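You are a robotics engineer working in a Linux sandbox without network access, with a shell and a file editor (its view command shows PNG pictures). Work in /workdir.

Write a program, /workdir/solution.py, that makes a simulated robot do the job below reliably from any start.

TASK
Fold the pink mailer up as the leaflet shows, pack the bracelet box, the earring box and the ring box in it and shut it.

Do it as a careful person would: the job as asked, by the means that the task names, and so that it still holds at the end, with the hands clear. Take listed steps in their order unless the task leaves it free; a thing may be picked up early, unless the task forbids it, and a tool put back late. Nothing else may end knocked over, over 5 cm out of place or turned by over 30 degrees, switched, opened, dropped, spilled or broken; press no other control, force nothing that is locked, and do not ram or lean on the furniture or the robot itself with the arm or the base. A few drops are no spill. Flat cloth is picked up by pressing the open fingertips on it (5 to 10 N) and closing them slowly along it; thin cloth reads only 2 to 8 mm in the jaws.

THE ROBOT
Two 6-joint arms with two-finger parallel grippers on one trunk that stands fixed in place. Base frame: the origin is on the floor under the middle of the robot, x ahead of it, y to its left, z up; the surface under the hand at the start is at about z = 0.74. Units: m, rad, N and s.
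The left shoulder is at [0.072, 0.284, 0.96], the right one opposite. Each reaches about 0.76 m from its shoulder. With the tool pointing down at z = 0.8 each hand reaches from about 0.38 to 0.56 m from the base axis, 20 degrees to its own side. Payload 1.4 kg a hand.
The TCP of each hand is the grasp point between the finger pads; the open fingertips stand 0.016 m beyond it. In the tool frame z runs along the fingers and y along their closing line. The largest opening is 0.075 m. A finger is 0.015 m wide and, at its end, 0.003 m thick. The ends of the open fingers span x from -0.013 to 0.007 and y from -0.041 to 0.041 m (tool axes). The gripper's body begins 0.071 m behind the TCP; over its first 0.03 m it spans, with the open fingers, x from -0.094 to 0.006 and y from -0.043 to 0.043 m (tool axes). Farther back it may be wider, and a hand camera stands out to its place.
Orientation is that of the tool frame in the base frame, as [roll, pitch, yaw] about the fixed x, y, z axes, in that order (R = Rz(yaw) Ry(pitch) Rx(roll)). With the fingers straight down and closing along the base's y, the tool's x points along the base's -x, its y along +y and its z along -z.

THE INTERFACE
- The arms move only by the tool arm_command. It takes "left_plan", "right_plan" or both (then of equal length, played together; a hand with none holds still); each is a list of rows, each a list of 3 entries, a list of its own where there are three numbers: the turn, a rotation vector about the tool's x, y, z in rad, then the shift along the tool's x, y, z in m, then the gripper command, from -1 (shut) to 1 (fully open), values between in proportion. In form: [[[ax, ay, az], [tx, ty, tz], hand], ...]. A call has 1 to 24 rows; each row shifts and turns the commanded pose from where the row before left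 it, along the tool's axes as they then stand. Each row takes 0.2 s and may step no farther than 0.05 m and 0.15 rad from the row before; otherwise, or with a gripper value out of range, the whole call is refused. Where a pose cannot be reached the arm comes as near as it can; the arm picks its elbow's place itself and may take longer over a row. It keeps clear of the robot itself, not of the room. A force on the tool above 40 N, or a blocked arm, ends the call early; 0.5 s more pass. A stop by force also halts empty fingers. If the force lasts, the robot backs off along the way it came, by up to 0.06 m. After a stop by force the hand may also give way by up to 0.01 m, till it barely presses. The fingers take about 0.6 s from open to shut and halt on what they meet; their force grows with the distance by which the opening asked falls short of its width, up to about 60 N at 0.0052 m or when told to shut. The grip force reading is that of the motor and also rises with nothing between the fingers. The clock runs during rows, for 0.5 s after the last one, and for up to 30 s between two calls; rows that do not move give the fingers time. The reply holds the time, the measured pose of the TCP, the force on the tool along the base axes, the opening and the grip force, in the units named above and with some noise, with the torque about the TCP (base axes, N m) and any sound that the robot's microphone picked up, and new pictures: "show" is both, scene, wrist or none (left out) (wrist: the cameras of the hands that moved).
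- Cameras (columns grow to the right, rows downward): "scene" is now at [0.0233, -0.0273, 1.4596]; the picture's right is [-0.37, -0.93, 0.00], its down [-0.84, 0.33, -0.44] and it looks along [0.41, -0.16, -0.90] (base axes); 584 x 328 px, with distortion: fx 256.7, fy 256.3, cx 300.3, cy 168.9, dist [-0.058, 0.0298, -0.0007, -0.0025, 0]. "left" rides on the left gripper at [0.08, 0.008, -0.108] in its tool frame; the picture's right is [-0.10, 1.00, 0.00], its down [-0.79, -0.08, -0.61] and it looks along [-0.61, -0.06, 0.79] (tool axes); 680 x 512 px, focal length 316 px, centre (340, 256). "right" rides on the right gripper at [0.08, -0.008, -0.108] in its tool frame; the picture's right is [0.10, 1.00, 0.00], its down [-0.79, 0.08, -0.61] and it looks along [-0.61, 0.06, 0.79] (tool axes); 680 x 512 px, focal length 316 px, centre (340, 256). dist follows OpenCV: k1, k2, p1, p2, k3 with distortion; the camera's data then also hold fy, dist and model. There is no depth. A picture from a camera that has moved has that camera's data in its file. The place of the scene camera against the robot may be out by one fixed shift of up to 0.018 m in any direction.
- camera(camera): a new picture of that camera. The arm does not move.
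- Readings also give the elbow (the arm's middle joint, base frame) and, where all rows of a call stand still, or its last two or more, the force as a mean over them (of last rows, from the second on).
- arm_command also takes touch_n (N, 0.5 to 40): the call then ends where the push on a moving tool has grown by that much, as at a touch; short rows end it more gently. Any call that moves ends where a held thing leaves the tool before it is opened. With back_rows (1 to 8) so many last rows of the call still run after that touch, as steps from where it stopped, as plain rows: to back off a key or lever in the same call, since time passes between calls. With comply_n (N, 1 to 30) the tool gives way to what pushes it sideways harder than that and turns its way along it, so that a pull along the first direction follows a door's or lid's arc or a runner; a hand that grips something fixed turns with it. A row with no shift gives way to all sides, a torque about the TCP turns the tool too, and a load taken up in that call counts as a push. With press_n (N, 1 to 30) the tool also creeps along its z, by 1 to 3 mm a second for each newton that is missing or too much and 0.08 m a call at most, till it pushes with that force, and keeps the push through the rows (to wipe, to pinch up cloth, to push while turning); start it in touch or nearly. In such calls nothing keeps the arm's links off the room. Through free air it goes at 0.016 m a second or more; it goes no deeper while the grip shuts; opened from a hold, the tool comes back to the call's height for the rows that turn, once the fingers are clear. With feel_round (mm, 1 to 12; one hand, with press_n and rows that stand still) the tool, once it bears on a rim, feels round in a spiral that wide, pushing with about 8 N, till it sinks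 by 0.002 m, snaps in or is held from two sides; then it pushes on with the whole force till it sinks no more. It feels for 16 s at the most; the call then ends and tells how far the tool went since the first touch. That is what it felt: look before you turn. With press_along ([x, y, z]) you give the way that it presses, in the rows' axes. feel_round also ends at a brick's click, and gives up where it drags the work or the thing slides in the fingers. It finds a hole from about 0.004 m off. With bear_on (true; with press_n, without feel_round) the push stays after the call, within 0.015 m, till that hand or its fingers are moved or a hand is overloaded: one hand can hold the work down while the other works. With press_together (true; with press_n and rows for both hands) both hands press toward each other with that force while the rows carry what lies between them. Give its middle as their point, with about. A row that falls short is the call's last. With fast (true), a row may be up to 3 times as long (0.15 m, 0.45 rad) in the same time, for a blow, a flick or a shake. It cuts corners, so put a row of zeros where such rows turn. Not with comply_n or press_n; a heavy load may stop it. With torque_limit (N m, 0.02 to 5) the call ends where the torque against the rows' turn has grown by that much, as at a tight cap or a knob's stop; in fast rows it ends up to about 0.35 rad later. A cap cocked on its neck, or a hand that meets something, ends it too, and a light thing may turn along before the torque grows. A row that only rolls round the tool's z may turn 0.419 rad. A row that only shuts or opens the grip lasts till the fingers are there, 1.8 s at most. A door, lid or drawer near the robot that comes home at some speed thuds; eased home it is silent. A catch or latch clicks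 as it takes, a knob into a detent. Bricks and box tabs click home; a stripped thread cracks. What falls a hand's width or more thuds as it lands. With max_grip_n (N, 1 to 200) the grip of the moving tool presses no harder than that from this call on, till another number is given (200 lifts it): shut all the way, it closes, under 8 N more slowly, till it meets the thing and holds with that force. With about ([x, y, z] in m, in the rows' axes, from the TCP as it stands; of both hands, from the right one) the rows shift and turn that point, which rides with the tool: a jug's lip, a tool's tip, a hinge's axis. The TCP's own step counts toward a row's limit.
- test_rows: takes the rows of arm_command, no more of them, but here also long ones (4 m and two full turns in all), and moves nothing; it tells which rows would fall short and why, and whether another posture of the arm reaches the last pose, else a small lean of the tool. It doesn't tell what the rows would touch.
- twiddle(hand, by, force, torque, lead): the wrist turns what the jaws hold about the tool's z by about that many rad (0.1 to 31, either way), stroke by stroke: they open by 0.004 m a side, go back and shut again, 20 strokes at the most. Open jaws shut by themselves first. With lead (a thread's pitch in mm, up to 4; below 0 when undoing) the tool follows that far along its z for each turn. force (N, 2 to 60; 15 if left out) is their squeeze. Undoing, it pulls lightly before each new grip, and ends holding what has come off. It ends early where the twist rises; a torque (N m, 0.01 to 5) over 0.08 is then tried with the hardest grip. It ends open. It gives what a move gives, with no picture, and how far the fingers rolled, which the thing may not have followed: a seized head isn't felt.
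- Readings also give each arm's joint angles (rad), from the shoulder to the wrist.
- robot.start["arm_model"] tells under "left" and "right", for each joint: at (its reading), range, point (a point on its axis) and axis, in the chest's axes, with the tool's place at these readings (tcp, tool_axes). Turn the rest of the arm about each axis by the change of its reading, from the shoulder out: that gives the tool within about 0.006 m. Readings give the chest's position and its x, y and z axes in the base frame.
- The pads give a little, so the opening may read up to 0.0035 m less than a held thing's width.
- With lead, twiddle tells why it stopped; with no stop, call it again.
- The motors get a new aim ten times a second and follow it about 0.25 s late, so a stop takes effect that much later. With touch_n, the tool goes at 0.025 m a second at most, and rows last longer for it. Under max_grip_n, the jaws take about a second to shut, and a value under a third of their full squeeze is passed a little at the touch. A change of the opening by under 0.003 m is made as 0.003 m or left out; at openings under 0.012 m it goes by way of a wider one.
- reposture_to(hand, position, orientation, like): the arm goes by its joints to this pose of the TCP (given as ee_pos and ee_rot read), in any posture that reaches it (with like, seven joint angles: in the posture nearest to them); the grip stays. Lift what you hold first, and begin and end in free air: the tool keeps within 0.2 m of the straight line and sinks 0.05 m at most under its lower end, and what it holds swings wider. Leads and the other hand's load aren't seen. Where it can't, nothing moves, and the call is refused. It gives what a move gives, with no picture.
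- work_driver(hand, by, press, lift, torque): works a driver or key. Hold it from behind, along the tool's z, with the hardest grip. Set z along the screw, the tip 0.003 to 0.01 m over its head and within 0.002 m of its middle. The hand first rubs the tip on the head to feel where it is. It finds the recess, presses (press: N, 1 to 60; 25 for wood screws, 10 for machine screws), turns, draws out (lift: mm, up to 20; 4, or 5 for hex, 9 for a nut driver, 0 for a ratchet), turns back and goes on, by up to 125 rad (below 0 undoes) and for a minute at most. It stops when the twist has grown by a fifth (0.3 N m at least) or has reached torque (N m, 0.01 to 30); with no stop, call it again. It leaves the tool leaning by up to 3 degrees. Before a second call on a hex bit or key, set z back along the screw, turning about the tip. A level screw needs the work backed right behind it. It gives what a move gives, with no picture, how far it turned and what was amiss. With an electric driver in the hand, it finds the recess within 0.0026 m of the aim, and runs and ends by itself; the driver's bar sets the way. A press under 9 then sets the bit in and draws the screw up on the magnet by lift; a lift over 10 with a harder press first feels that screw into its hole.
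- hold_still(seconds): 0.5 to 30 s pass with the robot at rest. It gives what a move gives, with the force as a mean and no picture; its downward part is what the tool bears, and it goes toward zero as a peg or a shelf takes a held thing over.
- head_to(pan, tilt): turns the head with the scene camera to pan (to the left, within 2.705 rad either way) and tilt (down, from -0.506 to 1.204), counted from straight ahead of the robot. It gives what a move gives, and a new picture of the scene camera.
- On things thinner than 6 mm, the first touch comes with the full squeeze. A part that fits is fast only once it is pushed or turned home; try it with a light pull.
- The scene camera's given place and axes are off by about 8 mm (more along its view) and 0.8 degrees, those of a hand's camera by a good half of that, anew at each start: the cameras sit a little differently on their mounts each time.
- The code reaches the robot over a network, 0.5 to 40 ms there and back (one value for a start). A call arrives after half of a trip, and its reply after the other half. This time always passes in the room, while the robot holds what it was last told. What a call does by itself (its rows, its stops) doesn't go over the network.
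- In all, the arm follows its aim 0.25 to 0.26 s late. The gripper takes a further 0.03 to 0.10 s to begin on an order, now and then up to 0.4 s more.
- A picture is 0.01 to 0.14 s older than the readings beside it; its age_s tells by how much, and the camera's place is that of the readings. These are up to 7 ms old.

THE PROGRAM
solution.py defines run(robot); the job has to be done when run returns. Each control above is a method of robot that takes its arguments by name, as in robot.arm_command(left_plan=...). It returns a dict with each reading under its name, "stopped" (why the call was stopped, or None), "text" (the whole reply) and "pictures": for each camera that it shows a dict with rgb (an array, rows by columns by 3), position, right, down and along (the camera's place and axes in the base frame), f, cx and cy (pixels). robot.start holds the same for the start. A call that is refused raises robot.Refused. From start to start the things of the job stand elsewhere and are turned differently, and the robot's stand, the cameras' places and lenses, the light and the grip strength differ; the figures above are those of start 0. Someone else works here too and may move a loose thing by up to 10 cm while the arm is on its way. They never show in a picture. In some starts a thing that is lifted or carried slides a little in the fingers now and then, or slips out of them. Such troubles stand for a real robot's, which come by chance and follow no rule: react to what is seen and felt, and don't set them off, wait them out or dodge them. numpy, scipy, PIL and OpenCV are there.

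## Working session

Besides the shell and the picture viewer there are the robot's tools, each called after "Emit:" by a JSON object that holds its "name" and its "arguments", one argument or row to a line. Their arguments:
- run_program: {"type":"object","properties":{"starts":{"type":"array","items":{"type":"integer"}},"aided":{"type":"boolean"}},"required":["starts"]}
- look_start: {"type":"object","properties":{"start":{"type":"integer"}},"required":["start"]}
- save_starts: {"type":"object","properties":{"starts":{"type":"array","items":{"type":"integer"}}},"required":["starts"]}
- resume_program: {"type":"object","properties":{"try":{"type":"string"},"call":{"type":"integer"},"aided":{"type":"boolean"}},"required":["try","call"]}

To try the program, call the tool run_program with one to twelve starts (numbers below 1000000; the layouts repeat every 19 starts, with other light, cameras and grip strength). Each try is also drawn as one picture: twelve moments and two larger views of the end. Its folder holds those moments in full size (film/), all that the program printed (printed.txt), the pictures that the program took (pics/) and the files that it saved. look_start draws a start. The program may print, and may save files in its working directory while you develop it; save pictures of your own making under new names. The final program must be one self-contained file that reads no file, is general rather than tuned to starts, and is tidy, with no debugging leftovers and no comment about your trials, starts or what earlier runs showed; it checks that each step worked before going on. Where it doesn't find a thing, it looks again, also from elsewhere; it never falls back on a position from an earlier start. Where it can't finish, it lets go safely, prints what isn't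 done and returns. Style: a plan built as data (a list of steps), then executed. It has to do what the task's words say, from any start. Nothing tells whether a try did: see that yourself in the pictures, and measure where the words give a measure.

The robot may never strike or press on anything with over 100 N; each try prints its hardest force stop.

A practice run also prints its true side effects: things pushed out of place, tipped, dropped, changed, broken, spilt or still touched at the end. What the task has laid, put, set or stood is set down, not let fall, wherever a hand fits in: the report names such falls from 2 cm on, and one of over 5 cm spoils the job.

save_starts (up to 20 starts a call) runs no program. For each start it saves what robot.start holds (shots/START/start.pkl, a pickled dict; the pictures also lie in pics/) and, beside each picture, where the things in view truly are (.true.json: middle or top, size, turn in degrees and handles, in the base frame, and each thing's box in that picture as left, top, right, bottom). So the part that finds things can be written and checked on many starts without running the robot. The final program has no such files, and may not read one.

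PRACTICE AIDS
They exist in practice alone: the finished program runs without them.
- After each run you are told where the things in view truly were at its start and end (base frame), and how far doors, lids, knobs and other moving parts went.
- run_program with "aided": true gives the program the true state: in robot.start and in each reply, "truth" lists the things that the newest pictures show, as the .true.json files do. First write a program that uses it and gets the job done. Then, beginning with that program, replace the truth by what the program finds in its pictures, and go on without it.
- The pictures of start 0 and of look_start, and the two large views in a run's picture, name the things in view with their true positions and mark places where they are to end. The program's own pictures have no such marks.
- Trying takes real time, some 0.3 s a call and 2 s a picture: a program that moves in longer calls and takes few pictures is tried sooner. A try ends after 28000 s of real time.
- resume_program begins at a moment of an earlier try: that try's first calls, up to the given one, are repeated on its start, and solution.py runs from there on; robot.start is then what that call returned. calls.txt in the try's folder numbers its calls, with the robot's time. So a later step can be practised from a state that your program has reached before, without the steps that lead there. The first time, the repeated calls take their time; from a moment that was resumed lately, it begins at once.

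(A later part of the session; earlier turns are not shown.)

```bash
cd /workdir; cat src/c_rig.py
```

```text
# ---------------------------------------------------------------- the arms

TIP = vec(0, 0, 16)
PALM = vec(6, 0, -62)
WIDE = 75.0
WAIT = None
BASE = on_table(0, 0, 0)

# A point of the tool (tip) is to be at a place, with these tool axes, this opening and this push.
# None for the place, the axes or the opening keeps what is.
Spot = namedtuple('Spot', 'at rot tip opening push', defaults=(None, None, TIP, 0.0, (0, 0, 0)))
Sight = namedtuple('Sight', 'view read joints width covariance tips')


def finger(side, opening):
    """The end of one finger in the tool frame."""
    return vec(0, side * opening / 2, 16)


def fingertips(width):
    """The corners of the two fingertips that the hand's camera sees, in the tool frame."""
    return np.array([(6.1, side * (width / 2 + 1.65), 15.5) for side in (1, -1)])


def attitude(rot):
    """Tool axes as a lean (about x and y) from pointing down, and a heading."""
    axis = np.cross(-UP, rot[:, 2])
    lean = unit(axis) * np.degrees(np.arctan2(np.linalg.norm(axis), -rot[2, 2]))
    x, y, _ = exp_rot(-lean) @ rot[:, 0]
    return vec(*lean[:2], np.degrees(np.arctan2(-y, -x)))


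def from_attitude(values):
    return exp_rot(vec(*values[:2], 0)) @ rz(values[2]) @ DOWN


class Arm:
    """One arm: its kinematics, the errors of its readings, and what it was last told."""

    JOINTS = [0, 1, 3, 4, 5, 6]
    MASSES = vec(0, 1.2, 1.0, 0.45, 0.4, 0.7)
    SAG = vec(0, 0.04, 0.11, 0.53, 0.25, -0.6)
    STIFFNESS = vec(100, 250, 100, 20, 17, 10)
    SPREAD = vec(0.8, 0.7, 0.4, 4, 4, 4, 25, 25, 10, 4, 4, 5, 0.4, 0.4, 0.3)

    def __init__(self, side, start):
        model = start['arm_model'][side]
        chest = Pose(1000 * np.array(start['chest position']), np.array(start['chest axes'], float).T)
        self.side, self.sign = side, SIDES[side]
        self.zero = np.degrees(model['at'])[self.JOINTS]
        self.limits = np.degrees(model['range'])[self.JOINTS]
        self.points = chest @ (1000 * np.array(model['point'])[self.JOINTS])
        self.axes = unit(np.array(model['axis'])[self.JOINTS] @ chest.rot.T)
        tool_axes = Rotation.from_matrix(np.array(model['tool_axes']).T).as_matrix()
        self.tool = chest @ Pose(1000 * np.array(model['tcp']), tool_axes)
        self.errors = np.zeros(15)  # of six joints, the base's place, and the camera's mount
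        self.take(start)
        self.told, self.opening, self.aim, self.adrift, self.shortfalls = self.read, WIDE, None, False, 0
        self.mount = self.read.inverse() @ given_pose(start['pictures'][side])

    def take(self, reply):
        rot = Rotation.from_euler('xyz', reply[self.side + '_ee_rot']).as_matrix()
        self.read = Pose(1000 * np.array(reply[self.side + '_ee_pos']), rot)
        self.joints = np.degrees(reply[self.side + '_joint angles'])[self.JOINTS]
        self.width = 1000 * reply[self.side + '_width']
        self.force = np.array(reply[self.side + '_wrist_force'])

    def hand(self, camera, toward, tilt):
        """Tool axes with the camera to one quarter, leaning toward another (90: outward, 180: to the robot)."""
        return turn(rz(self.sign * toward)[:, 1], tilt) @ rz(self.sign * camera - 180) @ DOWN

    def chain(self, joints):
        """The tool's pose by the book, with each joint's point and axis."""
        frame, points, axes = Pose(), [], []
        for point, axis, angle in zip(self.points, self.axes, joints - self.zero):
            points.append(frame @ point)
            axes.append(frame.rot @ axis)
            rot = turn(axis, angle)
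            frame = frame @ Pose(point - rot @ point, rot)
        return frame @ self.tool, np.array(points), np.array(axes)

    def corrected(self, read, joints, errors=None):
        """Where the tool truly is when it reads so."""
        errors = self.errors if errors is None else errors
        book, points, axes = self.chain(joints)
        centres = np.r_[(points[:4] + points[1:5]) / 2, [points[5], book @ (-40, 0, -100)]]
        weights = np.cumsum(self.MASSES[::-1])[::-1]
        moments = np.cumsum((self.MASSES[:, None] * centres)[::-1], 0)[::-1] - weights[:, None] * points
        torques = -9.81e-3 * (moments[:, 1] * axes[:, 0] - moments[:, 0] * axes[:, 1])
        bent = self.chain(joints + errors[:6] + self.SAG * torques)[0]
        return Pose(read.at + bent.at - book.at + errors[6:9], bent.rot @ book.rot.T @ read.rot)

    @property
    def pose(self):
        return self.corrected(self.read, self.joints)

    @property
    def camera(self):
        return self.pose @ self.mount.nudged(self.errors[9:])

    def solve(self, goal, joints):
        """Joint readings that truly put the tool at goal, and the distance left."""
        joints = np.clip(joints, *(self.limits + (10, -10)).T)
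        for _ in range(40):
            book, points, axes = self.chain(joints)
            gap = self.corrected(book, joints).change_to(goal) * (1, 1, 1, 3, 3, 3)
            size = np.linalg.norm(gap)
            if size < 0.05:
                break
            slope = np.r_[np.radians(np.cross(axes, book.at - points)).T, 3 * axes.T]
            for _ in range(2):
                step = slope.T @ np.linalg.solve(slope @ slope.T + (0.01 + size / 200) * np.eye(6), gap)
                slope = slope * (np.clip(joints + step / 1e3, *self.limits.T) != joints)
            joints = np.clip(joints + step * 20 / max(20, *np.abs(step)), *self.limits.T)
        return joints, size

    def comfort(self, spot, frame):
        """How far the joints stay from their ends and the hand from the robot's body at a spot."""
        rot = frame.rot @ spot.rot
        goal = Pose(frame @ spot.at - rot @ spot.tip, rot)
        joints, gap = self.solve(goal, self.joints)
        corners = goal @ [(109, 0, -118), (6, 47, -62), (6, -47, -62), (-94, 47, -62), (-94, -47, -62)]
        room = np.maximum(corners[:, 0] - (156, 184, 184, 184, 184), corners[:, 2] - (866, 890, 890, 890, 890))
        return min(*(joints - self.limits[:, 0]), *(self.limits[:, 1] - joints), *room) - gap

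    def levers(self, joints, point):
        """How a point on the tool moves with each joint, in m per rad."""
        _, points, axes = self.chain(joints)
        return np.cross(axes, (point - points) / 1000)

    def calibrate(self, sights):
        """Fit the errors of the readings to where the camera was seen to be, and where it saw the fingertips."""
        def misfit(errors):
            gaps, mount = [errors / self.SPREAD], self.mount.nudged(errors[9:])
            for sight in sights:
                gap = sight.view.pose.change_to(self.corrected(sight.read, sight.joints, errors) @ mount)
                noise = np.linalg.cholesky(sight.covariance + np.diag(np.repeat((0.8, 0.03), 3)))
                gaps.append(np.linalg.solve(noise, gap))
                gaps.append(1.5 * (sight.view.project(fingertips(sight.width), mount) - sight.tips).ravel())
            return np.concatenate(gaps)

        self.errors = least_squares(misfit, self.errors, loss='soft_l1', f_scale=2.0, x_scale=self.SPREAD,
                                    max_nfev=20).x
        self.aim = None


# ---------------------------------------------------------------- the robot and what it knows

BOXES = {'bracelet box': (90, 45, 18), 'earring box': (55, 40, 18), 'ring box': (40, 40, 20)}
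VANTAGES = ((250, 380, 220), (300, 130, 210), (360, 300, 200))
SURELY_THERE = {'mailer': 0.45, 'bracelet box': 0.25, 'earring box': 0.2, 'ring box': 0.2}


def finished_side(side):
    return {f'{side} {name}': angle for name, angle in
            {'front ear': 90, 'back ear': 90, 'outer wall': 89.5, 'wall top': 80, 'inner wall': 99.5}.items()}


def sprung_side(side):
    return {f'{side} outer wall': 52, f'{side} wall top': 37, f'{side} inner wall': 70}


class Rig:
    """Moves the hands, takes pictures, and keeps track of the mailer and the boxes."""

    def __init__(self, robot):
        self.robot = robot
        self.left, self.right = self.arms = [Arm(side, robot.start) for side in SIDES]
        self.mailer = Thing('mailer', mailer_panels(), CARD / 2, CARD)
        self.boxes = {name: Thing(name, box_panels(*size), size[2], 0, -90.0) for name, size in BOXES.items()}
        self.scene_mount = Pose()
        self.bare_table = None
        self.table_front = None
        self.loose = set()  # the creases that may have changed
        self.packed = set()
        self.attempt = 0
        self.clicks = 0

    def arm(self, side):
        return self.left if side == 'left' else self.right

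    def other(self, arm):
        return self.right if arm is self.left else self.left

    def latched(self, side):
        """A side wall that isn't latched springs well back."""
        return self.mailer.angles[f'{side} outer wall'] > 80

    def loose_boxes(self):
        return [box for name, box in self.boxes.items() if name not in self.packed]

    def call(self, name, **arguments):
        try:
            reply = getattr(self.robot, name)(**arguments)
        except self.robot.Refused as reason:
            raise Trouble(f'a move was refused: {reason}')
        for arm in self.arms:
            arm.take(reply)
        self.clicks += reply['text'].count('click')
        return reply

    # ------------------------------------------------------------ moving

    def interpolate(self, ways, frame, step, twist):
        """Rows of (pose to command, opening) for each arm's way of spots, and where each arm then aims."""
        rows = {arm: [(arm.told, arm.opening)] for arm in ways}
        aims = {arm: arm.aim or (arm.corrected(arm.told, arm.joints), np.zeros(3)) for arm in ways}
        joints = {arm: arm.joints for arm in ways}
        for spots in zip_longest(*ways.values()):
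            legs, count = {}, 1
            for arm, spot in zip(ways, spots):
                if spot is not WAIT:
                    pose, push = aims[arm]
                    first = np.r_[pose @ spot.tip, attitude(pose.rot), push]
                    last = np.r_[first[:3] if spot.at is None else frame @ spot.at,
                                 first[3:6] if spot.rot is None else attitude(frame.rot @ spot.rot),
                                 frame.rot @ spot.push]
                    far, angle, force = np.linalg.norm((last - first).reshape(3, 3), axis=1)
                    far += np.radians(angle) * np.linalg.norm(spot.tip)
                    count = max(count, int(np.ceil(max(far / step, angle / twist, force / 6) - 1e-3)))
                    legs[arm] = spot, np.linspace(first, last, 2)
            for arm in ways:
                if arm not in legs:
                    rows[arm] += rows[arm][-1:] * count
                    continue
                spot, ends = legs[arm]
                opening = rows[arm][-1][1] if spot.opening is None else spot.opening
                for point, lean, push in np.linspace(*ends, count + 1)[1:].reshape(-1, 3, 3):
                    rot = from_attitude(lean)
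                    aims[arm] = Pose(point - rot @ spot.tip, rot), push
                    joints[arm], gap = arm.solve(aims[arm][0], joints[arm])
                    if gap > 25:
                        arm.shortfalls += 1
                        raise Trouble(f'the {arm.side} hand cannot reach')
                    give = np.degrees(arm.levers(joints[arm], point) @ push / arm.STIFFNESS)
                    rows[arm].append((arm.chain(joints[arm] + give)[0], opening))
        return within_limits(rows), aims

    def move(self, ways, frame=None, step=30, twist=7, show=None, carrying=False, **options):
        """Take the hands along their ways, which are given in the mailer's frame unless another is named."""
        rows, aims = self.interpolate(ways, frame or self.mailer.pose, step, twist)
        done, count = 0, len(rows[next(iter(ways))])
        for _ in range(50):
            arguments = dict(options, show=show) if show and done + 24 >= count else dict(options)
            for arm in ways:
                arguments[arm.side + '_plan'] = plan = []
                poses = [(arm.told, None)] + rows[arm][done:done + 24]
                for (before, _), (pose, opening) in zip(poses, poses[1:]):
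                    change = before.inverse() @ pose
                    plan.append([np.radians(log_rot(change.rot)).tolist(), (change.at / 1000).tolist(),
                                 float(np.clip(2 * opening / WIDE - 1, -1, 1))])
            reply = self.call('arm_command', **arguments)
            for arm in ways:
                arm.told, arm.opening = rows[arm][min(done + 24, count) - 1]
            stop = reply['stopped'] or ('out of reach' in reply['text'] and 'a hand fell short of its way')
            if stop:
                for arm in self.arms if reply['stopped'] else ways:
                    arm.told, arm.aim, arm.adrift = arm.read, None, True
                    arm.shortfalls += not reply['stopped']
                flap_left = re.search(r'in row (\d+).*held thing left', stop)
                if carrying or not flap_left:
                    raise Trouble(stop)
                done = min(count - 1, done + int(flap_left.group(1)) - 1)
                rows = {arm: rows[arm][done:] for arm in ways}
                rows = within_limits({arm: [(arm.told, arm.opening)] + rows[arm] for arm in ways})
                done, count = 0, len(rows[next(iter(ways))])
            elif done + 24 < count:
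                done += 24
            else:
                for arm in ways:
                    arm.aim = aims[arm]
                return reply
        raise Trouble('a move kept stopping')

    def go(self, arm, *way, **options):
        return self.move({arm: way}, **options)

    def dwell(self):
        """Give a crease time to set."""
        self.call('hold_still', seconds=9)

    def resync(self, arm):
        """After a stop or a press the commanded pose isn't known exactly: set it anew."""
        arm.told, arm.aim, arm.adrift = arm.read, None, False
        self.call('reposture_to', hand=arm.side, position=(arm.told.at / 1000).tolist(),
                  orientation=Rotation.from_matrix(arm.told.rot).as_euler('xyz').tolist(),
                  like=np.insert(np.radians(arm.joints), 2, 0).tolist())

    def bear(self, arm, force, rows):
        """Press down from touch, and keep pressing while the other hand works."""
        levers = arm.levers(arm.joints, arm.pose @ TIP)
        way = unit(unit(levers.T @ (levers @ -UP / arm.STIFFNESS)) - UP)
        arm.adrift = True
        self.go(arm, *[WAIT] * rows, press_n=float(-force * way[2]), press_along=(arm.told.rot.T @ way).tolist(),
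                bear_on=True)

    def let_go(self):
        """Release whatever the hands hold and draw them back."""
        for arm in self.arms * 2:
            tip, back = arm.pose @ TIP, -arm.pose.rot[:, 2]
            opening = min(WIDE, arm.width + 14) if arm.width > 1.5 else 0
            try:
                if arm.adrift or tip[2] < TABLE + 110 or abs(back[2]) < 0.5:
                    self.go(arm, Spot(opening=opening), WAIT, Spot(tip + 70 * back + 8 * UP, opening=opening),
                            frame=Pose(), step=15, max_grip_n=200)
                    self.resync(arm)
            except Trouble as trouble:
                print(f'While letting go: {trouble}')

    def stand_by(self, *arms, show=None):
        """Bring hands to their places beside the mailer, from where their cameras see it."""
        x, y, _ = self.mailer.pose.at
        frame = on_table(np.clip(x, 320, 420), np.clip(y, -60, 60), np.clip(self.mailer.pose.yaw, -12, 12))
        reply = self.move({arm: [Spot((-10, arm.sign * 200, 130), opening=None),
                                 Spot((-10, arm.sign * 215, 150), arm.hand(180, 90, 25)), WAIT] for arm in arms},
                          frame, step=40, show=show)
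        for arm in arms:
            if arm.adrift:
                self.resync(arm)
        return reply

    # ------------------------------------------------------------ looking

    def views(self, reply):
        """The reply's pictures as views, the scene camera's first."""
        pictures, views = reply['pictures'], []
        if 'scene' in pictures:
            views.append(View(pictures['scene'], given_pose(pictures['scene']) @ self.scene_mount, (1.0, 0.1)))
        for arm in self.arms:
            if arm.side in pictures:
                pose = arm.camera @ (arm.read @ arm.mount).inverse() @ given_pose(pictures[arm.side])
                views.append(View(pictures[arm.side], pose, (1.5, 0.3)))
        return views

    def look_from(self, x, y, z):
        ways = {arm: [Spot((x, arm.sign * y, z), DOWN, opening=WIDE), WAIT] for arm in self.arms}
        return self.views(self.move(ways, BASE, step=40, show='both'))

    def find(self, thing):
        """Search the whole table for a thing, from one place after another."""
        for vantage in VANTAGES * 2:
            for view in self.look_from(*vantage):
                if thing.search(view, SURELY_THERE[thing.name]):
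                    return view
        raise Trouble(f'the {thing.name} is not to be seen')

    def approach(self, arm, spot):
        """Go to a spot over the mailer and look again from there: it may have been moved meanwhile."""
        views = self.views(self.go(arm, spot, WAIT, show='wrist'))
        shown, missing = self.mailer.agreement(views, slack=6)
        if missing > shown:
            raise Trouble('the mailer is not where it was')
        self.mailer.refine(views, (5, 3, 2), place_doubt=(2, 2, 0.5))

    def survey(self, outcomes=()):
        """See where the mailer and the boxes are and how the creases stand, given some likely outcomes of a step."""
        self.loose.update(*outcomes)
        for again in (False, True, True):
            if again:
                self.find(self.mailer)
            views = self.views(self.stand_by(*self.arms, show='both'))
            if self.track(views, outcomes):
                for side in filter(self.latched, SIDES):
                    self.mailer.angles.update(finished_side(side))
                    self.loose -= set(finished_side(side))
                for box in self.loose_boxes():
                    if box.pose and box.search(views[0], SURELY_THERE[box.name], 130):
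                        box.refine(views[:1], (8, 4, 3))
                return views
        raise Trouble('the mailer cannot be made out')

    def track(self, views, outcomes):
        """Fit the mailer to the views, taking it to be folded as in one of the outcomes, as before, or anyhow."""
        mailer, fits = self.mailer, []
        start, before, cameras = mailer.pose, mailer.angles, [view.pose for view in views]
        worked, guesses = [name for name in before if any(name in outcome for outcome in outcomes)], [*outcomes, {}]
        doubts = {name: 8 if name in worked else 3 for name in before if name in self.loose}
        for guess, unsure in (*product(guesses, [worked]), (guesses[0], doubts)):
            mailer.pose, mailer.angles = start, {**before, **guess}
            for view, pose in zip(views, cameras):
                view.pose = pose
            mailer.search(views[0], 0, 160, np.arange(-30, 31, 5))
            mailer.refine(views, (14, 10, 7), doubts)
            for name in unsure:
                mailer.scan(views, name)
            mailer.refine(views, (7, 5, 3, 2), doubts)
            shown, missing = mailer.agreement(views)
            fits.append((shown - missing, shown / (shown + missing + 20), mailer.pose, mailer.angles))
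            _, share, pose, angles = max(fits, key=lambda fit: fit[0])
            if share > 0.75 and len(fits) >= len(guesses):
                break
        mailer.pose, mailer.angles = pose, angles
        return share > 0.6


def within_limits(rows):
    """Each arm's rows after its first, with more put in wherever one would step too far."""
    result = {arm: [] for arm in rows}
    for index in range(1, len(next(iter(rows.values())))):
        changes = {arm: way[index - 1][0].change_to(way[index][0]) for arm, way in rows.items()}
        sizes = np.linalg.norm(np.reshape(list(changes.values()), (-1, 2, 3)), axis=2)
        parts = max(1, int(np.ceil((sizes / (49, 8.5)).max())))
        for arm, way in rows.items():
            result[arm] += [(way[index - 1][0].nudged(changes[arm] * part / parts), way[index][1])
                            for part in range(1, parts + 1)]
    return result
```

```bash
cd /workdir; cat src/d_folds.py
```

```text
# ---------------------------------------------------------------- touching the card

BLANK = Thing('mailer', mailer_panels(), CARD / 2, CARD)


def panel(name, angles):
    """A panel's pose in the mailer's frame."""
    return BLANK.unfold(angles)[name]


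def moment(angle, length, rest=0):
    """What it takes, in N mm, to bend a crease of some length from its rest to an angle."""
    peak = max(angle, rest / 0.58 + 10.5)
    return 0.11 * length * (10.5 + 0.075 * (peak - 10.5)) * np.clip((angle - rest) / (peak - rest), 0, 1)


def against(name, angles, point, rot, force=0.0, opening=0.0, side=0):
    """The shut fingers, or one finger, pushing on the outer face of a panel at a point of the flat blank."""
    frame = panel(name, angles)
    normal = np.abs(rot.T @ frame.rot[:, 2])
    gap = 6 * normal[0] + (1.5 if side else 3) * normal[1]
    return Spot(frame @ (*point, -gap), rot, finger(side, opening + 3), opening, force * frame.rot[:, 2])


def shifted(spot, x=0, y=0, z=0):
    """A spot somewhat away from another, with no push."""
    return spot._replace(at=vec(x, y, z) + spot.at, push=np.zeros(3))


def overbend(rig, arm, path, first, last, back, by):
    """Card springs back: push a panel well past its place, let the crease set, and ease off."""
    rig.go(arm, *map(path, series(first, last, by)), step=10)
    rig.dwell()
    rig.go(arm, *[shifted(path(angle)) for angle in series(last, back, 15)], step=20)


@contextmanager
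def pinned(rig, arm, point, rot, force):
    """Hold the mailer down with the shut fingers while the other hand works."""
    at, back = vec(*point, CARD + 6 * abs(rot[2, 0]) + 3 * abs(rot[2, 1])), -rot[:, 2]
    rig.go(arm, Spot(at + 80 * back, rot), Spot(at + 10 * back + 6 * UP), Spot(at + 4 * UP),
           Spot(at + UP, push=-5 * UP), WAIT)
    rig.bear(arm, force, 9)
    yield
    rig.go(arm, Spot(at + 18 * UP), Spot(at + 15 * UP + 35 * back), Spot(at + 65 * UP + 35 * back))
    rig.resync(arm)


def press(rig, arm, spot, force):
    """Lower a spot till the hand bears on the card with a force; gives the place then aimed at."""
    def load(depth, step):
        rig.go(arm, shifted(spot, z=-depth), WAIT, WAIT, step=step)
        return arm.force[2]

    free, depth = load(-6, 20), force / 3 - 1
    for _ in range(5):
        missing = force + free - load(depth, 4)
        if -4 < missing < 2.5:
            break
        depth += np.clip(missing / 3, -3, 3)
    return spot.at - depth * UP


def pinch_spot(s, x, y, width, tilt):
    """One open finger just inside a crease on side s, the other just beyond the edge of its flap."""
    return Spot(vec(x, s * (y - 5), CARD + 6 * sin(tilt)), ry(-tilt) @ DOWN, finger(-s, width + 11), width + 11)


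def pinch_up(rig, arm, flap, x, y, width, tilt):
    """Tip a flat flap up by its edge, far enough for a finger to get under it."""
    s, spot = arm.sign, pinch_spot(arm.sign, x, y, width, tilt)
    back, tip, roll = -spot.rot[:, 2], spot.tip, 0
    top = next((top for top in range(min(44, max(24, 50 - int(rig.mailer.angles[flap]))), 17, -3)
                if arm.comfort(spot._replace(rot=rx(s * top) @ spot.rot), rig.mailer.pose) > 11), 17)
    tilted = spot._replace(rot=rx(-1.2 * s) @ spot.rot)
    rig.approach(arm, shifted(tilted, *40 * back))
    at = press(rig, arm, tilted, 18)
    rig.go(arm, Spot(at, tip=tip), max_grip_n=8)
    rig.go(arm, WAIT, WAIT, WAIT)
    if arm.width > width - 1:
        at, tip = at + (0, 3 * s, 0), finger(-s, width + 5)
        for roll, sink, twist, grip in ((4, 0, 0.45, 8), (14, 0.7, 4, 8), (top, top / 20, 4, 14)):
            rig.go(arm, Spot(at - sink * UP, rx(s * roll) @ spot.rot, tip), twist=twist, max_grip_n=grip)
            if arm.width < width - 6:
                break
    rig.go(arm, Spot(at, None, tip, WIDE), WAIT, WAIT, Spot(at + 12 * UP, None, tip, WIDE),
           Spot(at + 35 * back, rx(s * roll / 3) @ spot.rot, tip, WIDE), Spot(at + 60 * back, spot.rot, tip, WIDE),
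           max_grip_n=200)


INNER_WALL = 0, 161, 57.8, 0
LID_WING = 183, 81.7, 51.6, 26


def lift_inner_wall(rig, side):
    pinch_up(rig, rig.arm(side), f'{side} inner wall', *INNER_WALL)


def lift_wing(rig):
    pinch_up(rig, rig.right, 'right lid wing', *LID_WING)


# ---------------------------------------------------------------- sliding the mailer

def glide(start, goal):
    """The poses on the way from one place on the table to another."""
    change = start.change_to(goal)
    count = int(np.linalg.norm(change[:3]) / 15 + abs(change[5]) / 4) + 1
    return [start.nudged(change * (index + 1) / count) for index in range(count)]


def tow(rig, arm, grip, goal):
    start = rig.mailer.pose
    rig.go(arm, *[Spot(pose @ grip.at, pose.rot @ grip.rot) for pose in glide(start, goal)], frame=Pose())
    rig.mailer.pose = goal


def flap_grip(rig, arm, goal):
    """How much at ease an arm is at best in towing the mailer by its lifted inner wall, and that grip."""
    side, grips = arm.side, []
    angles = {f'{side} outer wall': 2, f'{side} wall top': 6, f'{side} inner wall': 32}
    for swing in (0, -15, 15, 30):
        grip = Spot(panel(f'{side} inner wall', angles) @ (0, arm.sign * 200, CARD / 2),
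                    arm.hand(180, 90, 50) @ ry(-swing))
        ease = min(arm.comfort(spot, pose) for spot in (grip, shifted(grip, 0, arm.sign * 25, -10))
                   for pose in (rig.mailer.pose, goal))
        grips.append((min(ease, 10) - abs(swing) / 10, grip))
    return max(grips, key=lambda grip: grip[0])


def slide_by_flap(rig, arm, goal):
    """Take the lifted inner wall between the fingers and draw the mailer along."""
    s, holder, (_, grip) = arm.sign, rig.other(arm), flap_grip(rig, arm, goal)
    edge = 161 + 57.8 * cos(rig.mailer.angles[f'{arm.side} inner wall'])

    def scoop(out, up=0):
        return Spot((0, s * (edge + out), 6 + up), grip.rot, finger(s, 30), 30)

    with pinned(rig, holder, (0, -s * 45), holder.hand(90, 95, 27), 8):
        rig.go(arm, scoop(12, 50), scoop(12))
        rig.go(arm, scoop(-7), grip._replace(opening=30), step=8)
        rig.go(arm, grip, WAIT, max_grip_n=40)
    rig.stand_by(holder)
    tow(rig, arm, grip, goal)
    rig.go(arm, grip._replace(opening=30), scoop(-5), scoop(14), scoop(14, 60), step=12, max_grip_n=200)


def slide_by_wall(rig, arm, goal):
    """Take a finished side wall between the fingers and draw the mailer along."""
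    grip = Spot(vec(-12, arm.sign * 90, 38), arm.hand(180, 180, 28))
    astride = grip._replace(opening=40)
    above = shifted(astride, *-70 * grip.rot[:, 2])
    rig.go(arm, above, astride, grip, WAIT, max_grip_n=25)
    tow(rig, arm, grip, goal)
    rig.go(arm, astride, above, max_grip_n=200)


# ---------------------------------------------------------------- the front and back walls

def lift_by_wing(rig, crease, held, top, rest):
    """Take the lid by its lifted wing and bend a crease to an angle, while the panel beyond it is held down."""
    arm, wing = rig.right, 'right lid wing'

    def grip(angle, opening=0):
        angles = {'back wall': angle / 8, 'lid': angle / 30, crease: angle, wing: 36}
        frame = panel(held, angles).inverse() @ panel(wing, angles)
        return Spot(frame @ (184, -113, CARD / 2), frame.rot @ arm.hand(180, 90, 90), opening=opening)

    first = max(0, rig.mailer.angles[crease] - 8)
    rig.go(arm, shifted(grip(first, 35), 0, -40, 60), shifted(grip(first, 35), 0, -30))
    rig.go(arm, grip(first, 35), WAIT, step=8)
    rig.go(arm, grip(first), WAIT, WAIT, max_grip_n=40)
    rig.go(arm, *map(grip, series(first, top, 5)), WAIT, *map(grip, series(top, rest, 6)), step=20)
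    rig.go(arm, grip(rest, 30), WAIT, shifted(grip(rest, 30), 0, -45, 15), max_grip_n=200)


def crease_front_wall(rig):
    """With the front wall held flat, lift the rest of the blank: afterwards the wall stands up a little."""
    with pinned(rig, rig.left, (-76, 40), rig.left.hand(90, 90, 35), 13):
        lift_by_wing(rig, 'front wall', 'front wall', 56 + 4 * rig.attempt, 10)


def base_held(rig):
    return pinned(rig, rig.left, (-12, 15), rig.left.hand(90, 132, 34), 13)


def crease_back_wall(rig):
    with base_held(rig):
        lift_by_wing(rig, 'back wall', 'base', 66 + 3 * rig.attempt, 26)


def raise_back_wall(rig):
    arm, first = rig.right, max(17, rig.mailer.angles['back wall'] - 12)

    def path(angle):
        lever = ramp(angle, {20: 125, 60: 75, 130: 64})
        rot = arm.hand(180, ramp(angle, {30: 90, 90: 85, 130: 90}), ramp(angle, {30: 80, 60: 72}))
        return against('back wall', {'back wall': angle}, (56.6 + lever, -66), rot, 0.6 + moment(angle, 180) / lever)

    with base_held(rig):
        rig.go(arm, shifted(path(first), y=-100), shifted(path(first)))
        overbend(rig, arm, path, first, 132, 70, 7)
        rig.go(arm, shifted(path(70), 10, -100))


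def raise_front_wall(rig):
    arm, holder, rest = rig.right, rig.left, rig.mailer.angles['front wall']

    def path(angle):
        rot = arm.hand(90, ramp(angle, {20: 160, 90: 135}), ramp(angle, {20: 22, 90: 40}))
        force = moment(angle, 180, rest) / ramp(angle, {60: 60, 85: 48})
        face = against('front wall', {'front wall': angle}, (-104.6, -32), rot, force)
        edge = vec(-56.6 - 60 * cos(angle), -32, max(6.5, 60 * sin(angle) - 13.5))
        return Spot(face.at + ramp(angle, {20: 1, 80: 0}) * (edge - face.at), rot,
                    push=face.push + (ramp(angle, {20: 1, 40: 2.5, 100: 1.5}), 0, 0))

    with pinned(rig, holder, (12, 22), holder.hand(120, 100, 32), 16):
        rig.go(arm, shifted(path(rest), -12, z=90), shifted(path(rest), -12))
        overbend(rig, arm, path, rest - 8, 148, 68, 8)
        rig.go(arm, shifted(path(68), -15, -30, 60))


# ---------------------------------------------------------------- the ears

def fold_back_ear(rig, side):
    arm, ear = rig.arm(side), f'{side} back ear'
    s, holder, wall, rest = arm.sign, rig.other(arm), rig.mailer.angles['back wall'], rig.mailer.angles[ear]

    def path(angle):
        angles = {'back wall': wall + ramp(angle, {0: 3, 40: 14, 90: 8}) * (90 - wall) / 22, ear: angle}
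        rot = arm.hand(ramp(angle, {0: 255, 60: 240}), ramp(angle, {0: 105, 100: 120, 160: 130}), 40)
        point = 56.6 + ramp(angle, {0: 24, 60: 18, 160: 12}), s * 131
        return against(ear, angles, point, rot, moment(angle, 55, rest) / 41)

    with pinned(rig, holder, (0, -s * 45), holder.hand(100, 95, 27), 12):
        start = path(rest - 25)
        rig.go(arm, shifted(start, 0, s * 50, 50), shifted(start, 0, s * 25, 2), shifted(start, z=2))
        overbend(rig, arm, path, rest - 25, 142 + 5 * rig.attempt, 75, 12)
        rig.go(arm, shifted(path(75), 0, s * 50, 70))
        rig.stand_by(arm)


def fold_front_ear(rig, side):
    """Grip the ear from above and turn it with the wrist."""
    arm, ear = rig.arm(side), f'{side} front ear'
    s, holder = arm.sign, rig.other(arm)
    rot = np.c_[(0, -s, 0), (0, 0, -s), (1, 0, 0)]
    wall, first = rig.mailer.angles['front wall'] + 1, max(18, rig.mailer.angles[ear])

    def grip(angle, wall, opening=0, lift=0):
        frame = panel(ear, {'front wall': wall, ear: angle})
        return Spot(frame @ (-86.6 - lift, s * 115.8, CARD / 2), frame.rot @ rot, opening=opening)

    with pinned(rig, holder, (0, -s * 132), holder.hand(100, 95, 20), 10):
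        rig.go(arm, grip(first, wall, 44, 70), grip(first, wall, 44))
        rig.go(arm, grip(first, wall), WAIT, WAIT, max_grip_n=30)
        rig.go(arm, grip(max(60, first), 85), grip(100, 85), grip(145 + 5 * rig.attempt, 85), step=10)
        rig.dwell()
        rig.go(arm, grip(110, 86), grip(88, 86), step=10)
        rig.go(arm, grip(88, 86, 24), WAIT, WAIT, grip(88, 86, 24, 60), max_grip_n=200)


# ---------------------------------------------------------------- the side walls

def rolling_path(rig, arm):
    """One finger on the inner wall as its direction goes round; the other comes to back the outer wall."""
    s, names = arm.sign, [f'{arm.side} {name}' for name in ('outer wall', 'wall top', 'inner wall')]
    first = sum(rig.mailer.angles[name] for name in names)

    def from_rest(name, table):
        rest = rig.mailer.angles[name]
        return {first: rest, **{x: max(value, rest) for x, value in table.items() if x > first + 15}}

    outer = from_rest(names[0], {60: 30, 105: 60, 150: 88, 170: 90, 236: 90})
    top = from_rest(names[1], {60: 7, 105: 12, 150: 20, 170: 24, 236: 24})

    def path(angle):
        angles = ramp(angle, outer), ramp(angle, top)
        lean = ramp(angle, {30: 54, 100: 45, 150: 25, 200: 18, 240: 3})
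        spot = partial(against, names[2], dict(zip(names, (*angles, angle - sum(angles)))),
                       (ramp(angle, {100: -6, 200: 20}), s * ramp(angle, {30: 211, 100: 205})),
                       rx(-s * lean) @ ry(-ramp(angle, {30: 0, 150: 25, 215: 48})) @ DOWN,
                       ramp(angle, {15: 0, 60: 1.5, 170: 2}), side=-s)
        span = (ramp(angle, {170: 112.3, 200: 99.3}) - abs(spot().at[1])) / cos(lean) - 3
        return spot(opening=min(ramp(angle, {70: 0, 140: WIDE}), max(0, span) if angle > 150 else WIDE))

    return path, first


@contextmanager
def back_wall_upright(rig, arm):
    """Press on a back ear, which both holds the mailer and pulls the back wall up square."""
    ear, rest = f'{arm.side} back ear', rig.mailer.angles['back wall']

    def on_ear(wall, lift=0, force=0, pull=0):
        x, _, z = panel(ear, {'back wall': wall, ear: 86}) @ (112, arm.sign * 114.8, CARD / 2)
        return Spot((x, arm.sign * (74 - 0.4 * force), z + 4 + lift), arm.hand(264, 90, 40), push=(-pull, 0, -force))

    rig.go(arm, on_ear(rest, 70), on_ear(rest, 8))
    rig.go(arm, on_ear(rest), on_ear(rest, 0, 10), on_ear(max(80, rest), 0, 10, 1), on_ear(88, 0, 10, 1), WAIT, step=4)
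    rig.bear(arm, 10, 3)
    yield
    rig.go(arm, on_ear(86, 0, 2), on_ear(82, 5), on_ear(82, 20), on_ear(82, 80))
    rig.resync(arm)


def astride_wall(arm, height, opening=0, force=0):
    """The fingers on both faces of a side wall and the palm over its top."""
    return Spot((-38, arm.sign * 89.5, height), ry(-48) @ DOWN, PALM, opening, -force * UP)


def roll_over(rig, arm, path):
    rig.go(arm, *map(path, series(174, 236, 6)), step=5)
    rig.go(arm, astride_wall(arm, 71, None), astride_wall(arm, 71), WAIT, WAIT, WAIT, max_grip_n=30)


def latch(rig, arm):
    """Press the doubled wall down with the palm till its tabs click home; a firm grip would hold it back."""
    astride, clicks, force = partial(astride_wall, arm), rig.clicks, 18
    rig.go(arm, astride(71, 13), WAIT, astride(66, 13), WAIT, max_grip_n=25)
    for opening in (13, 13, 9, 9, 0) * 3:
        rig.go(arm, astride(64, opening, force), WAIT, WAIT)
        if rig.clicks > clicks and force > 25:
            break
        force += np.clip(29 - arm.force[2], -5, 5)
    rig.go(arm, astride(69, None))
    rig.go(arm, astride(69, WIDE), WAIT, WAIT, shifted(astride(170, WIDE), y=14 * arm.sign), max_grip_n=200)


def roll_side(rig, side):
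    """Raise a side's outer wall, roll the inner wall over the ears and latch it."""
    arm = rig.arm(side)
    s, holder, (path, first) = arm.sign, rig.other(arm), rolling_path(rig, arm)
    back_is_square = rig.latched(holder.side)
    with pinned(rig, holder, (-5, -s * 35), holder.hand(100, 95, 27), 10):
        if first < 45:
            rig.go(arm, Spot((-6, s * 234, 65), path(first).rot), Spot((-6, s * 224, 5)),
                   Spot((-6, s * 210, 5), push=(0, -s, 0)), step=15)
        else:
            rig.go(arm, shifted(path(first), 0, s * 40, 50), shifted(path(first), 0, s * 15, 5), step=15)
        rig.go(arm, *map(path, series(first + 5, 170, 8)), step=10)
        if back_is_square:
            roll_over(rig, arm, path)
            latch(rig, arm)
    if not back_is_square:
        with back_wall_upright(rig, holder):
            roll_over(rig, arm, path)
        latch(rig, arm)


# ---------------------------------------------------------------- the lid

UPRIGHT = -6.0  # the lid's angle while its flaps are worked on


def lid_panel(lid, name='lid', angle=0.0):
    return panel(name, {name: angle, 'back wall': 90, 'lid': lid})


def in_plane(arm, slant, camera=1):
    """Tool axes in a flat panel's plane, slanting from the lid's length to the arm's side; camera 1 is outward."""
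    z, x = -vec(cos(slant), arm.sign * sin(slant), 0), camera * vec(-sin(slant), arm.sign * cos(slant), 0)
    return np.c_[x, np.cross(z, x), z]


def inner_finger(rot):
    """The finger on the inner side of a panel in whose plane the hand lies."""
    return int(np.sign(rot[2, 1]))


def wing_grip(arm, point, lid, angle, opening=0, out=0):
    frame, rot = lid_panel(lid, f'{arm.side} lid wing', angle), in_plane(arm, 72)
    return Spot(frame @ (vec(point[0], arm.sign * point[1], CARD / 2) - out * rot[:, 2]), frame.rot @ rot, TIP, opening)


def flap_push(name, point, lid, angle, rot, opening, side, force):
    """A fingertip pushing on the outer face of a flap of the lid."""
    frame = lid_panel(lid, name, angle)
    gap = 1 + 3 * sin(max(0, angle)) + 3.5 * (angle < 30)
    return Spot(frame @ (*point, -gap), rot, finger(side, opening), opening, force * frame.rot[:, 2])


def wing_push(arm, rot, rest, angle, opening=0, share=0.5, lid=UPRIGHT):
    lever = ramp(angle, {0: 37, 120: 34})
    return flap_push(f'{arm.side} lid wing', (185.5, arm.sign * (81.7 + lever)), lid, angle,
                     lid_panel(UPRIGHT).rot @ rot, opening, inner_finger(rot), share * moment(angle, 100, rest) / lever)


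def tuck_push(arm, rest, angle, opening=0, share=0.5):
    lever, rot = ramp(angle, {0: 41, 120: 38}), in_plane(arm, ramp(angle, {0: 45, 100: 32}))
    return flap_push('tuck flap', (227.4 + lever, arm.sign * ramp(angle, {0: 5, 100: -2})), UPRIGHT, angle,
                     ry(-ramp(angle, {0: 12, 100: 0})) @ lid_panel(UPRIGHT).rot @ rot, opening, inner_finger(rot),
                     share * moment(angle, 154, rest) / lever)


def tuck_pinch(arm, lid, pitch, depth):
    """One fingertip on the lid and one on the folded tuck flap, the hand pitched like a lid at some angle."""
    outer, inner = depth * tan(lid - pitch) + 1.7, depth * tan(pitch + 64 - lid) + 1.7
    rot, crease = lid_panel(pitch).rot, lid_panel(lid) @ (227.4, -2 * arm.sign, CARD / 2)
    return Spot(crease + rot @ (3.2 - depth, 0, (inner - outer) / 2), rot @ in_plane(arm, 32), TIP, outer + inner,
                rot @ (-2, 0, 0))


@contextmanager
def lid_held(rig, arm):
    """Hold the lid upright by its side, across the flat wing."""
    lid, wing = rig.mailer.angles['lid'], rig.mailer.angles[f'{arm.side} lid wing']
    grip = partial(wing_grip, arm, (155.5, 63.7))
    rig.go(arm, grip(lid, wing, 50, 110), grip(lid, 0, 50), grip(lid, 0), WAIT, grip(UPRIGHT, 0), max_grip_n=200)
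    yield grip(UPRIGHT, 0)
    rig.go(arm, grip(UPRIGHT, 0, 40), WAIT, grip(UPRIGHT - 4, 0, 40, 110))


@contextmanager
def backstop(rig, arm):
    """Keep the mailer from sliding or tipping backward, with the shut fingers behind its back wall."""
    s = arm.sign
    rig.go(arm, Spot((40, s * 170, 90), arm.hand(180, 90, 60)), Spot((85, s * 130, 35)), Spot((80, s * 55, 35)),
           Spot((66.5, s * 55, 35)), step=20)
    yield
    rig.go(arm, Spot((80, s * 55, 35)), Spot((85, s * 150, 60)))


def crease_right_wing(rig):
    """Fold the wing back onto the lid with one finger, and squeeze the two so that it stays near square."""
    arm, holder, rest = rig.right, rig.left, rig.mailer.angles['right lid wing']
    lid, rot = lid_panel(UPRIGHT), in_plane(arm, 62, -1)
    push, first = partial(wing_push, arm, rot, rest), rest - 14 if rest > 30 else 0

    def clamp(opening, out=0, force=0):
        return Spot(lid @ (185.5, -51.7 - out, -max(0, opening - 16) / 3), lid.rot @ rot,
                    finger(-inner_finger(rot), opening), opening, (0, force, 0))

    with lid_held(rig, holder) as grip:
        start = push(first, ramp(first, {20: 0, 80: 56}))
        rig.go(arm, shifted(start, 32 * cos(first), -90, 20), shifted(start, 32 * cos(first), -5))
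        rig.go(arm, *[push(angle, ramp(angle, {20: 0, 80: 56}), 0.8) for angle in series(first - 22, 125, 12)], step=10)
        rig.go(arm, clamp(38, 3, 4), clamp(26, 0, 4), WAIT, step=4, max_grip_n=200)
        reached = Pose(grip.at - grip.rot @ TIP, grip.rot) @ holder.pose.inverse() @ (arm.pose @ clamp(26).tip)
        depth = 81.7 + reached[1]
        rig.go(arm, clamp(3.4 + depth * tan(25 - 6 * rig.attempt), 0, 3), WAIT)
        rig.dwell()
        rig.go(arm, clamp(34, 0, 2), clamp(44, 30), clamp(44, 85))


def crease_tuck_flap(rig):
    arm, rest = rig.right, max(0, rig.mailer.angles['tuck flap'])
    push = partial(tuck_push, arm, rest)
    with lid_held(rig, rig.left):
        rig.go(arm, Spot((40, -190, 190), arm.hand(180, 90, 40)), shifted(push(rest), 35, -130, 30),
               shifted(push(rest), 35, -20))
        rig.go(arm, *[push(angle, ramp(angle, {20: 0, 80: 58}), 0.9) for angle in series(rest - 24, 108, 12)], WAIT,
               step=10)
        rig.go(arm, shifted(push(80, 58)), shifted(push(50, 58)), shifted(push(50, 58), 0, -20, 35),
               shifted(push(50, 58), 0, -150, 35))


def shut_lid(rig):
    """Crease the left wing; then lower the lid by its tuck flap, guiding wing and flap inside the walls."""
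    left, right, angles = rig.left, rig.right, rig.mailer.angles
    grip, lid, rest = partial(wing_grip, left, (162.5, 105.7)), angles['lid'], angles['left lid wing']
    with backstop(rig, right):
        rig.go(left, grip(lid, rest, 50, 80), grip(lid, rest, 50), grip(lid, rest), WAIT, grip(UPRIGHT, rest),
               max_grip_n=40)
        if rest < 50:
            rig.go(left, *[grip(UPRIGHT, angle) for angle in series(rest, 110, 12)])
            rig.dwell()
        rig.go(left, grip(UPRIGHT, 90), grip(UPRIGHT, 63))

    rest = angles['tuck flap']
    push = partial(tuck_push, right, rest, opening=62)
    rig.go(right, Spot((60, -190, 170), right.hand(180, 90, 40)), shifted(push(rest - 10), 0, -140, 35),
           shifted(push(rest - 10), 0, -10, 25), push(rest - 10))
    rig.go(right, *map(push, series(rest - 10, 105, 11)), tuck_pinch(right, UPRIGHT, UPRIGHT, 17), step=8)
    rig.go(left, grip(UPRIGHT, 63, 24), grip(UPRIGHT, 63, 24, 60), max_grip_n=200)

    def lower(lid):
        return tuck_pinch(right, lid, ramp(lid, {12: UPRIGHT, 36: 8, 72: 40}), ramp(lid, {UPRIGHT: 17, 36: 22}))

    def close(lid, pitch, force):
        rot = in_plane(right, 32)
        return Spot(lid_panel(lid) @ (203.4, 2, -3), lid_panel(pitch).rot @ rot, finger(-inner_finger(rot), 46), 46,
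                    -force * UP)

    guide, lids = partial(wing_push, left, in_plane(left, 60), 62), series(UPRIGHT, 36, 6)
    rig.go(left, Spot((-10, 175, 140), left.hand(180, 120, 65)), shifted(guide(62), 5, 50), shifted(guide(62), 5, 15))
    rig.go(left, *map(guide, series(53, 98, 9)), step=10)
    rig.move({left: [guide(98, lid=lid) for lid in lids], right: [lower(lid) for lid in lids]}, step=10)
    rig.go(left, shifted(guide(98, lid=36), 0, 20), shifted(guide(98, lid=36), 0, 50, 20))
    with backstop(rig, left):
        rig.go(right, *map(lower, (45, 55, 63, 72)), step=6)
        rig.go(right, close(72, 20, 3), close(80, 10, 3), close(86, 6, 3), close(91, 6, 5), WAIT, step=6)
        rig.go(right, close(92, 6, 12), WAIT, step=6)
        rig.dwell()
    rig.go(right, shifted(close(90, 6, 0), z=5), shifted(close(90, 6, 0), z=70), step=15)
```

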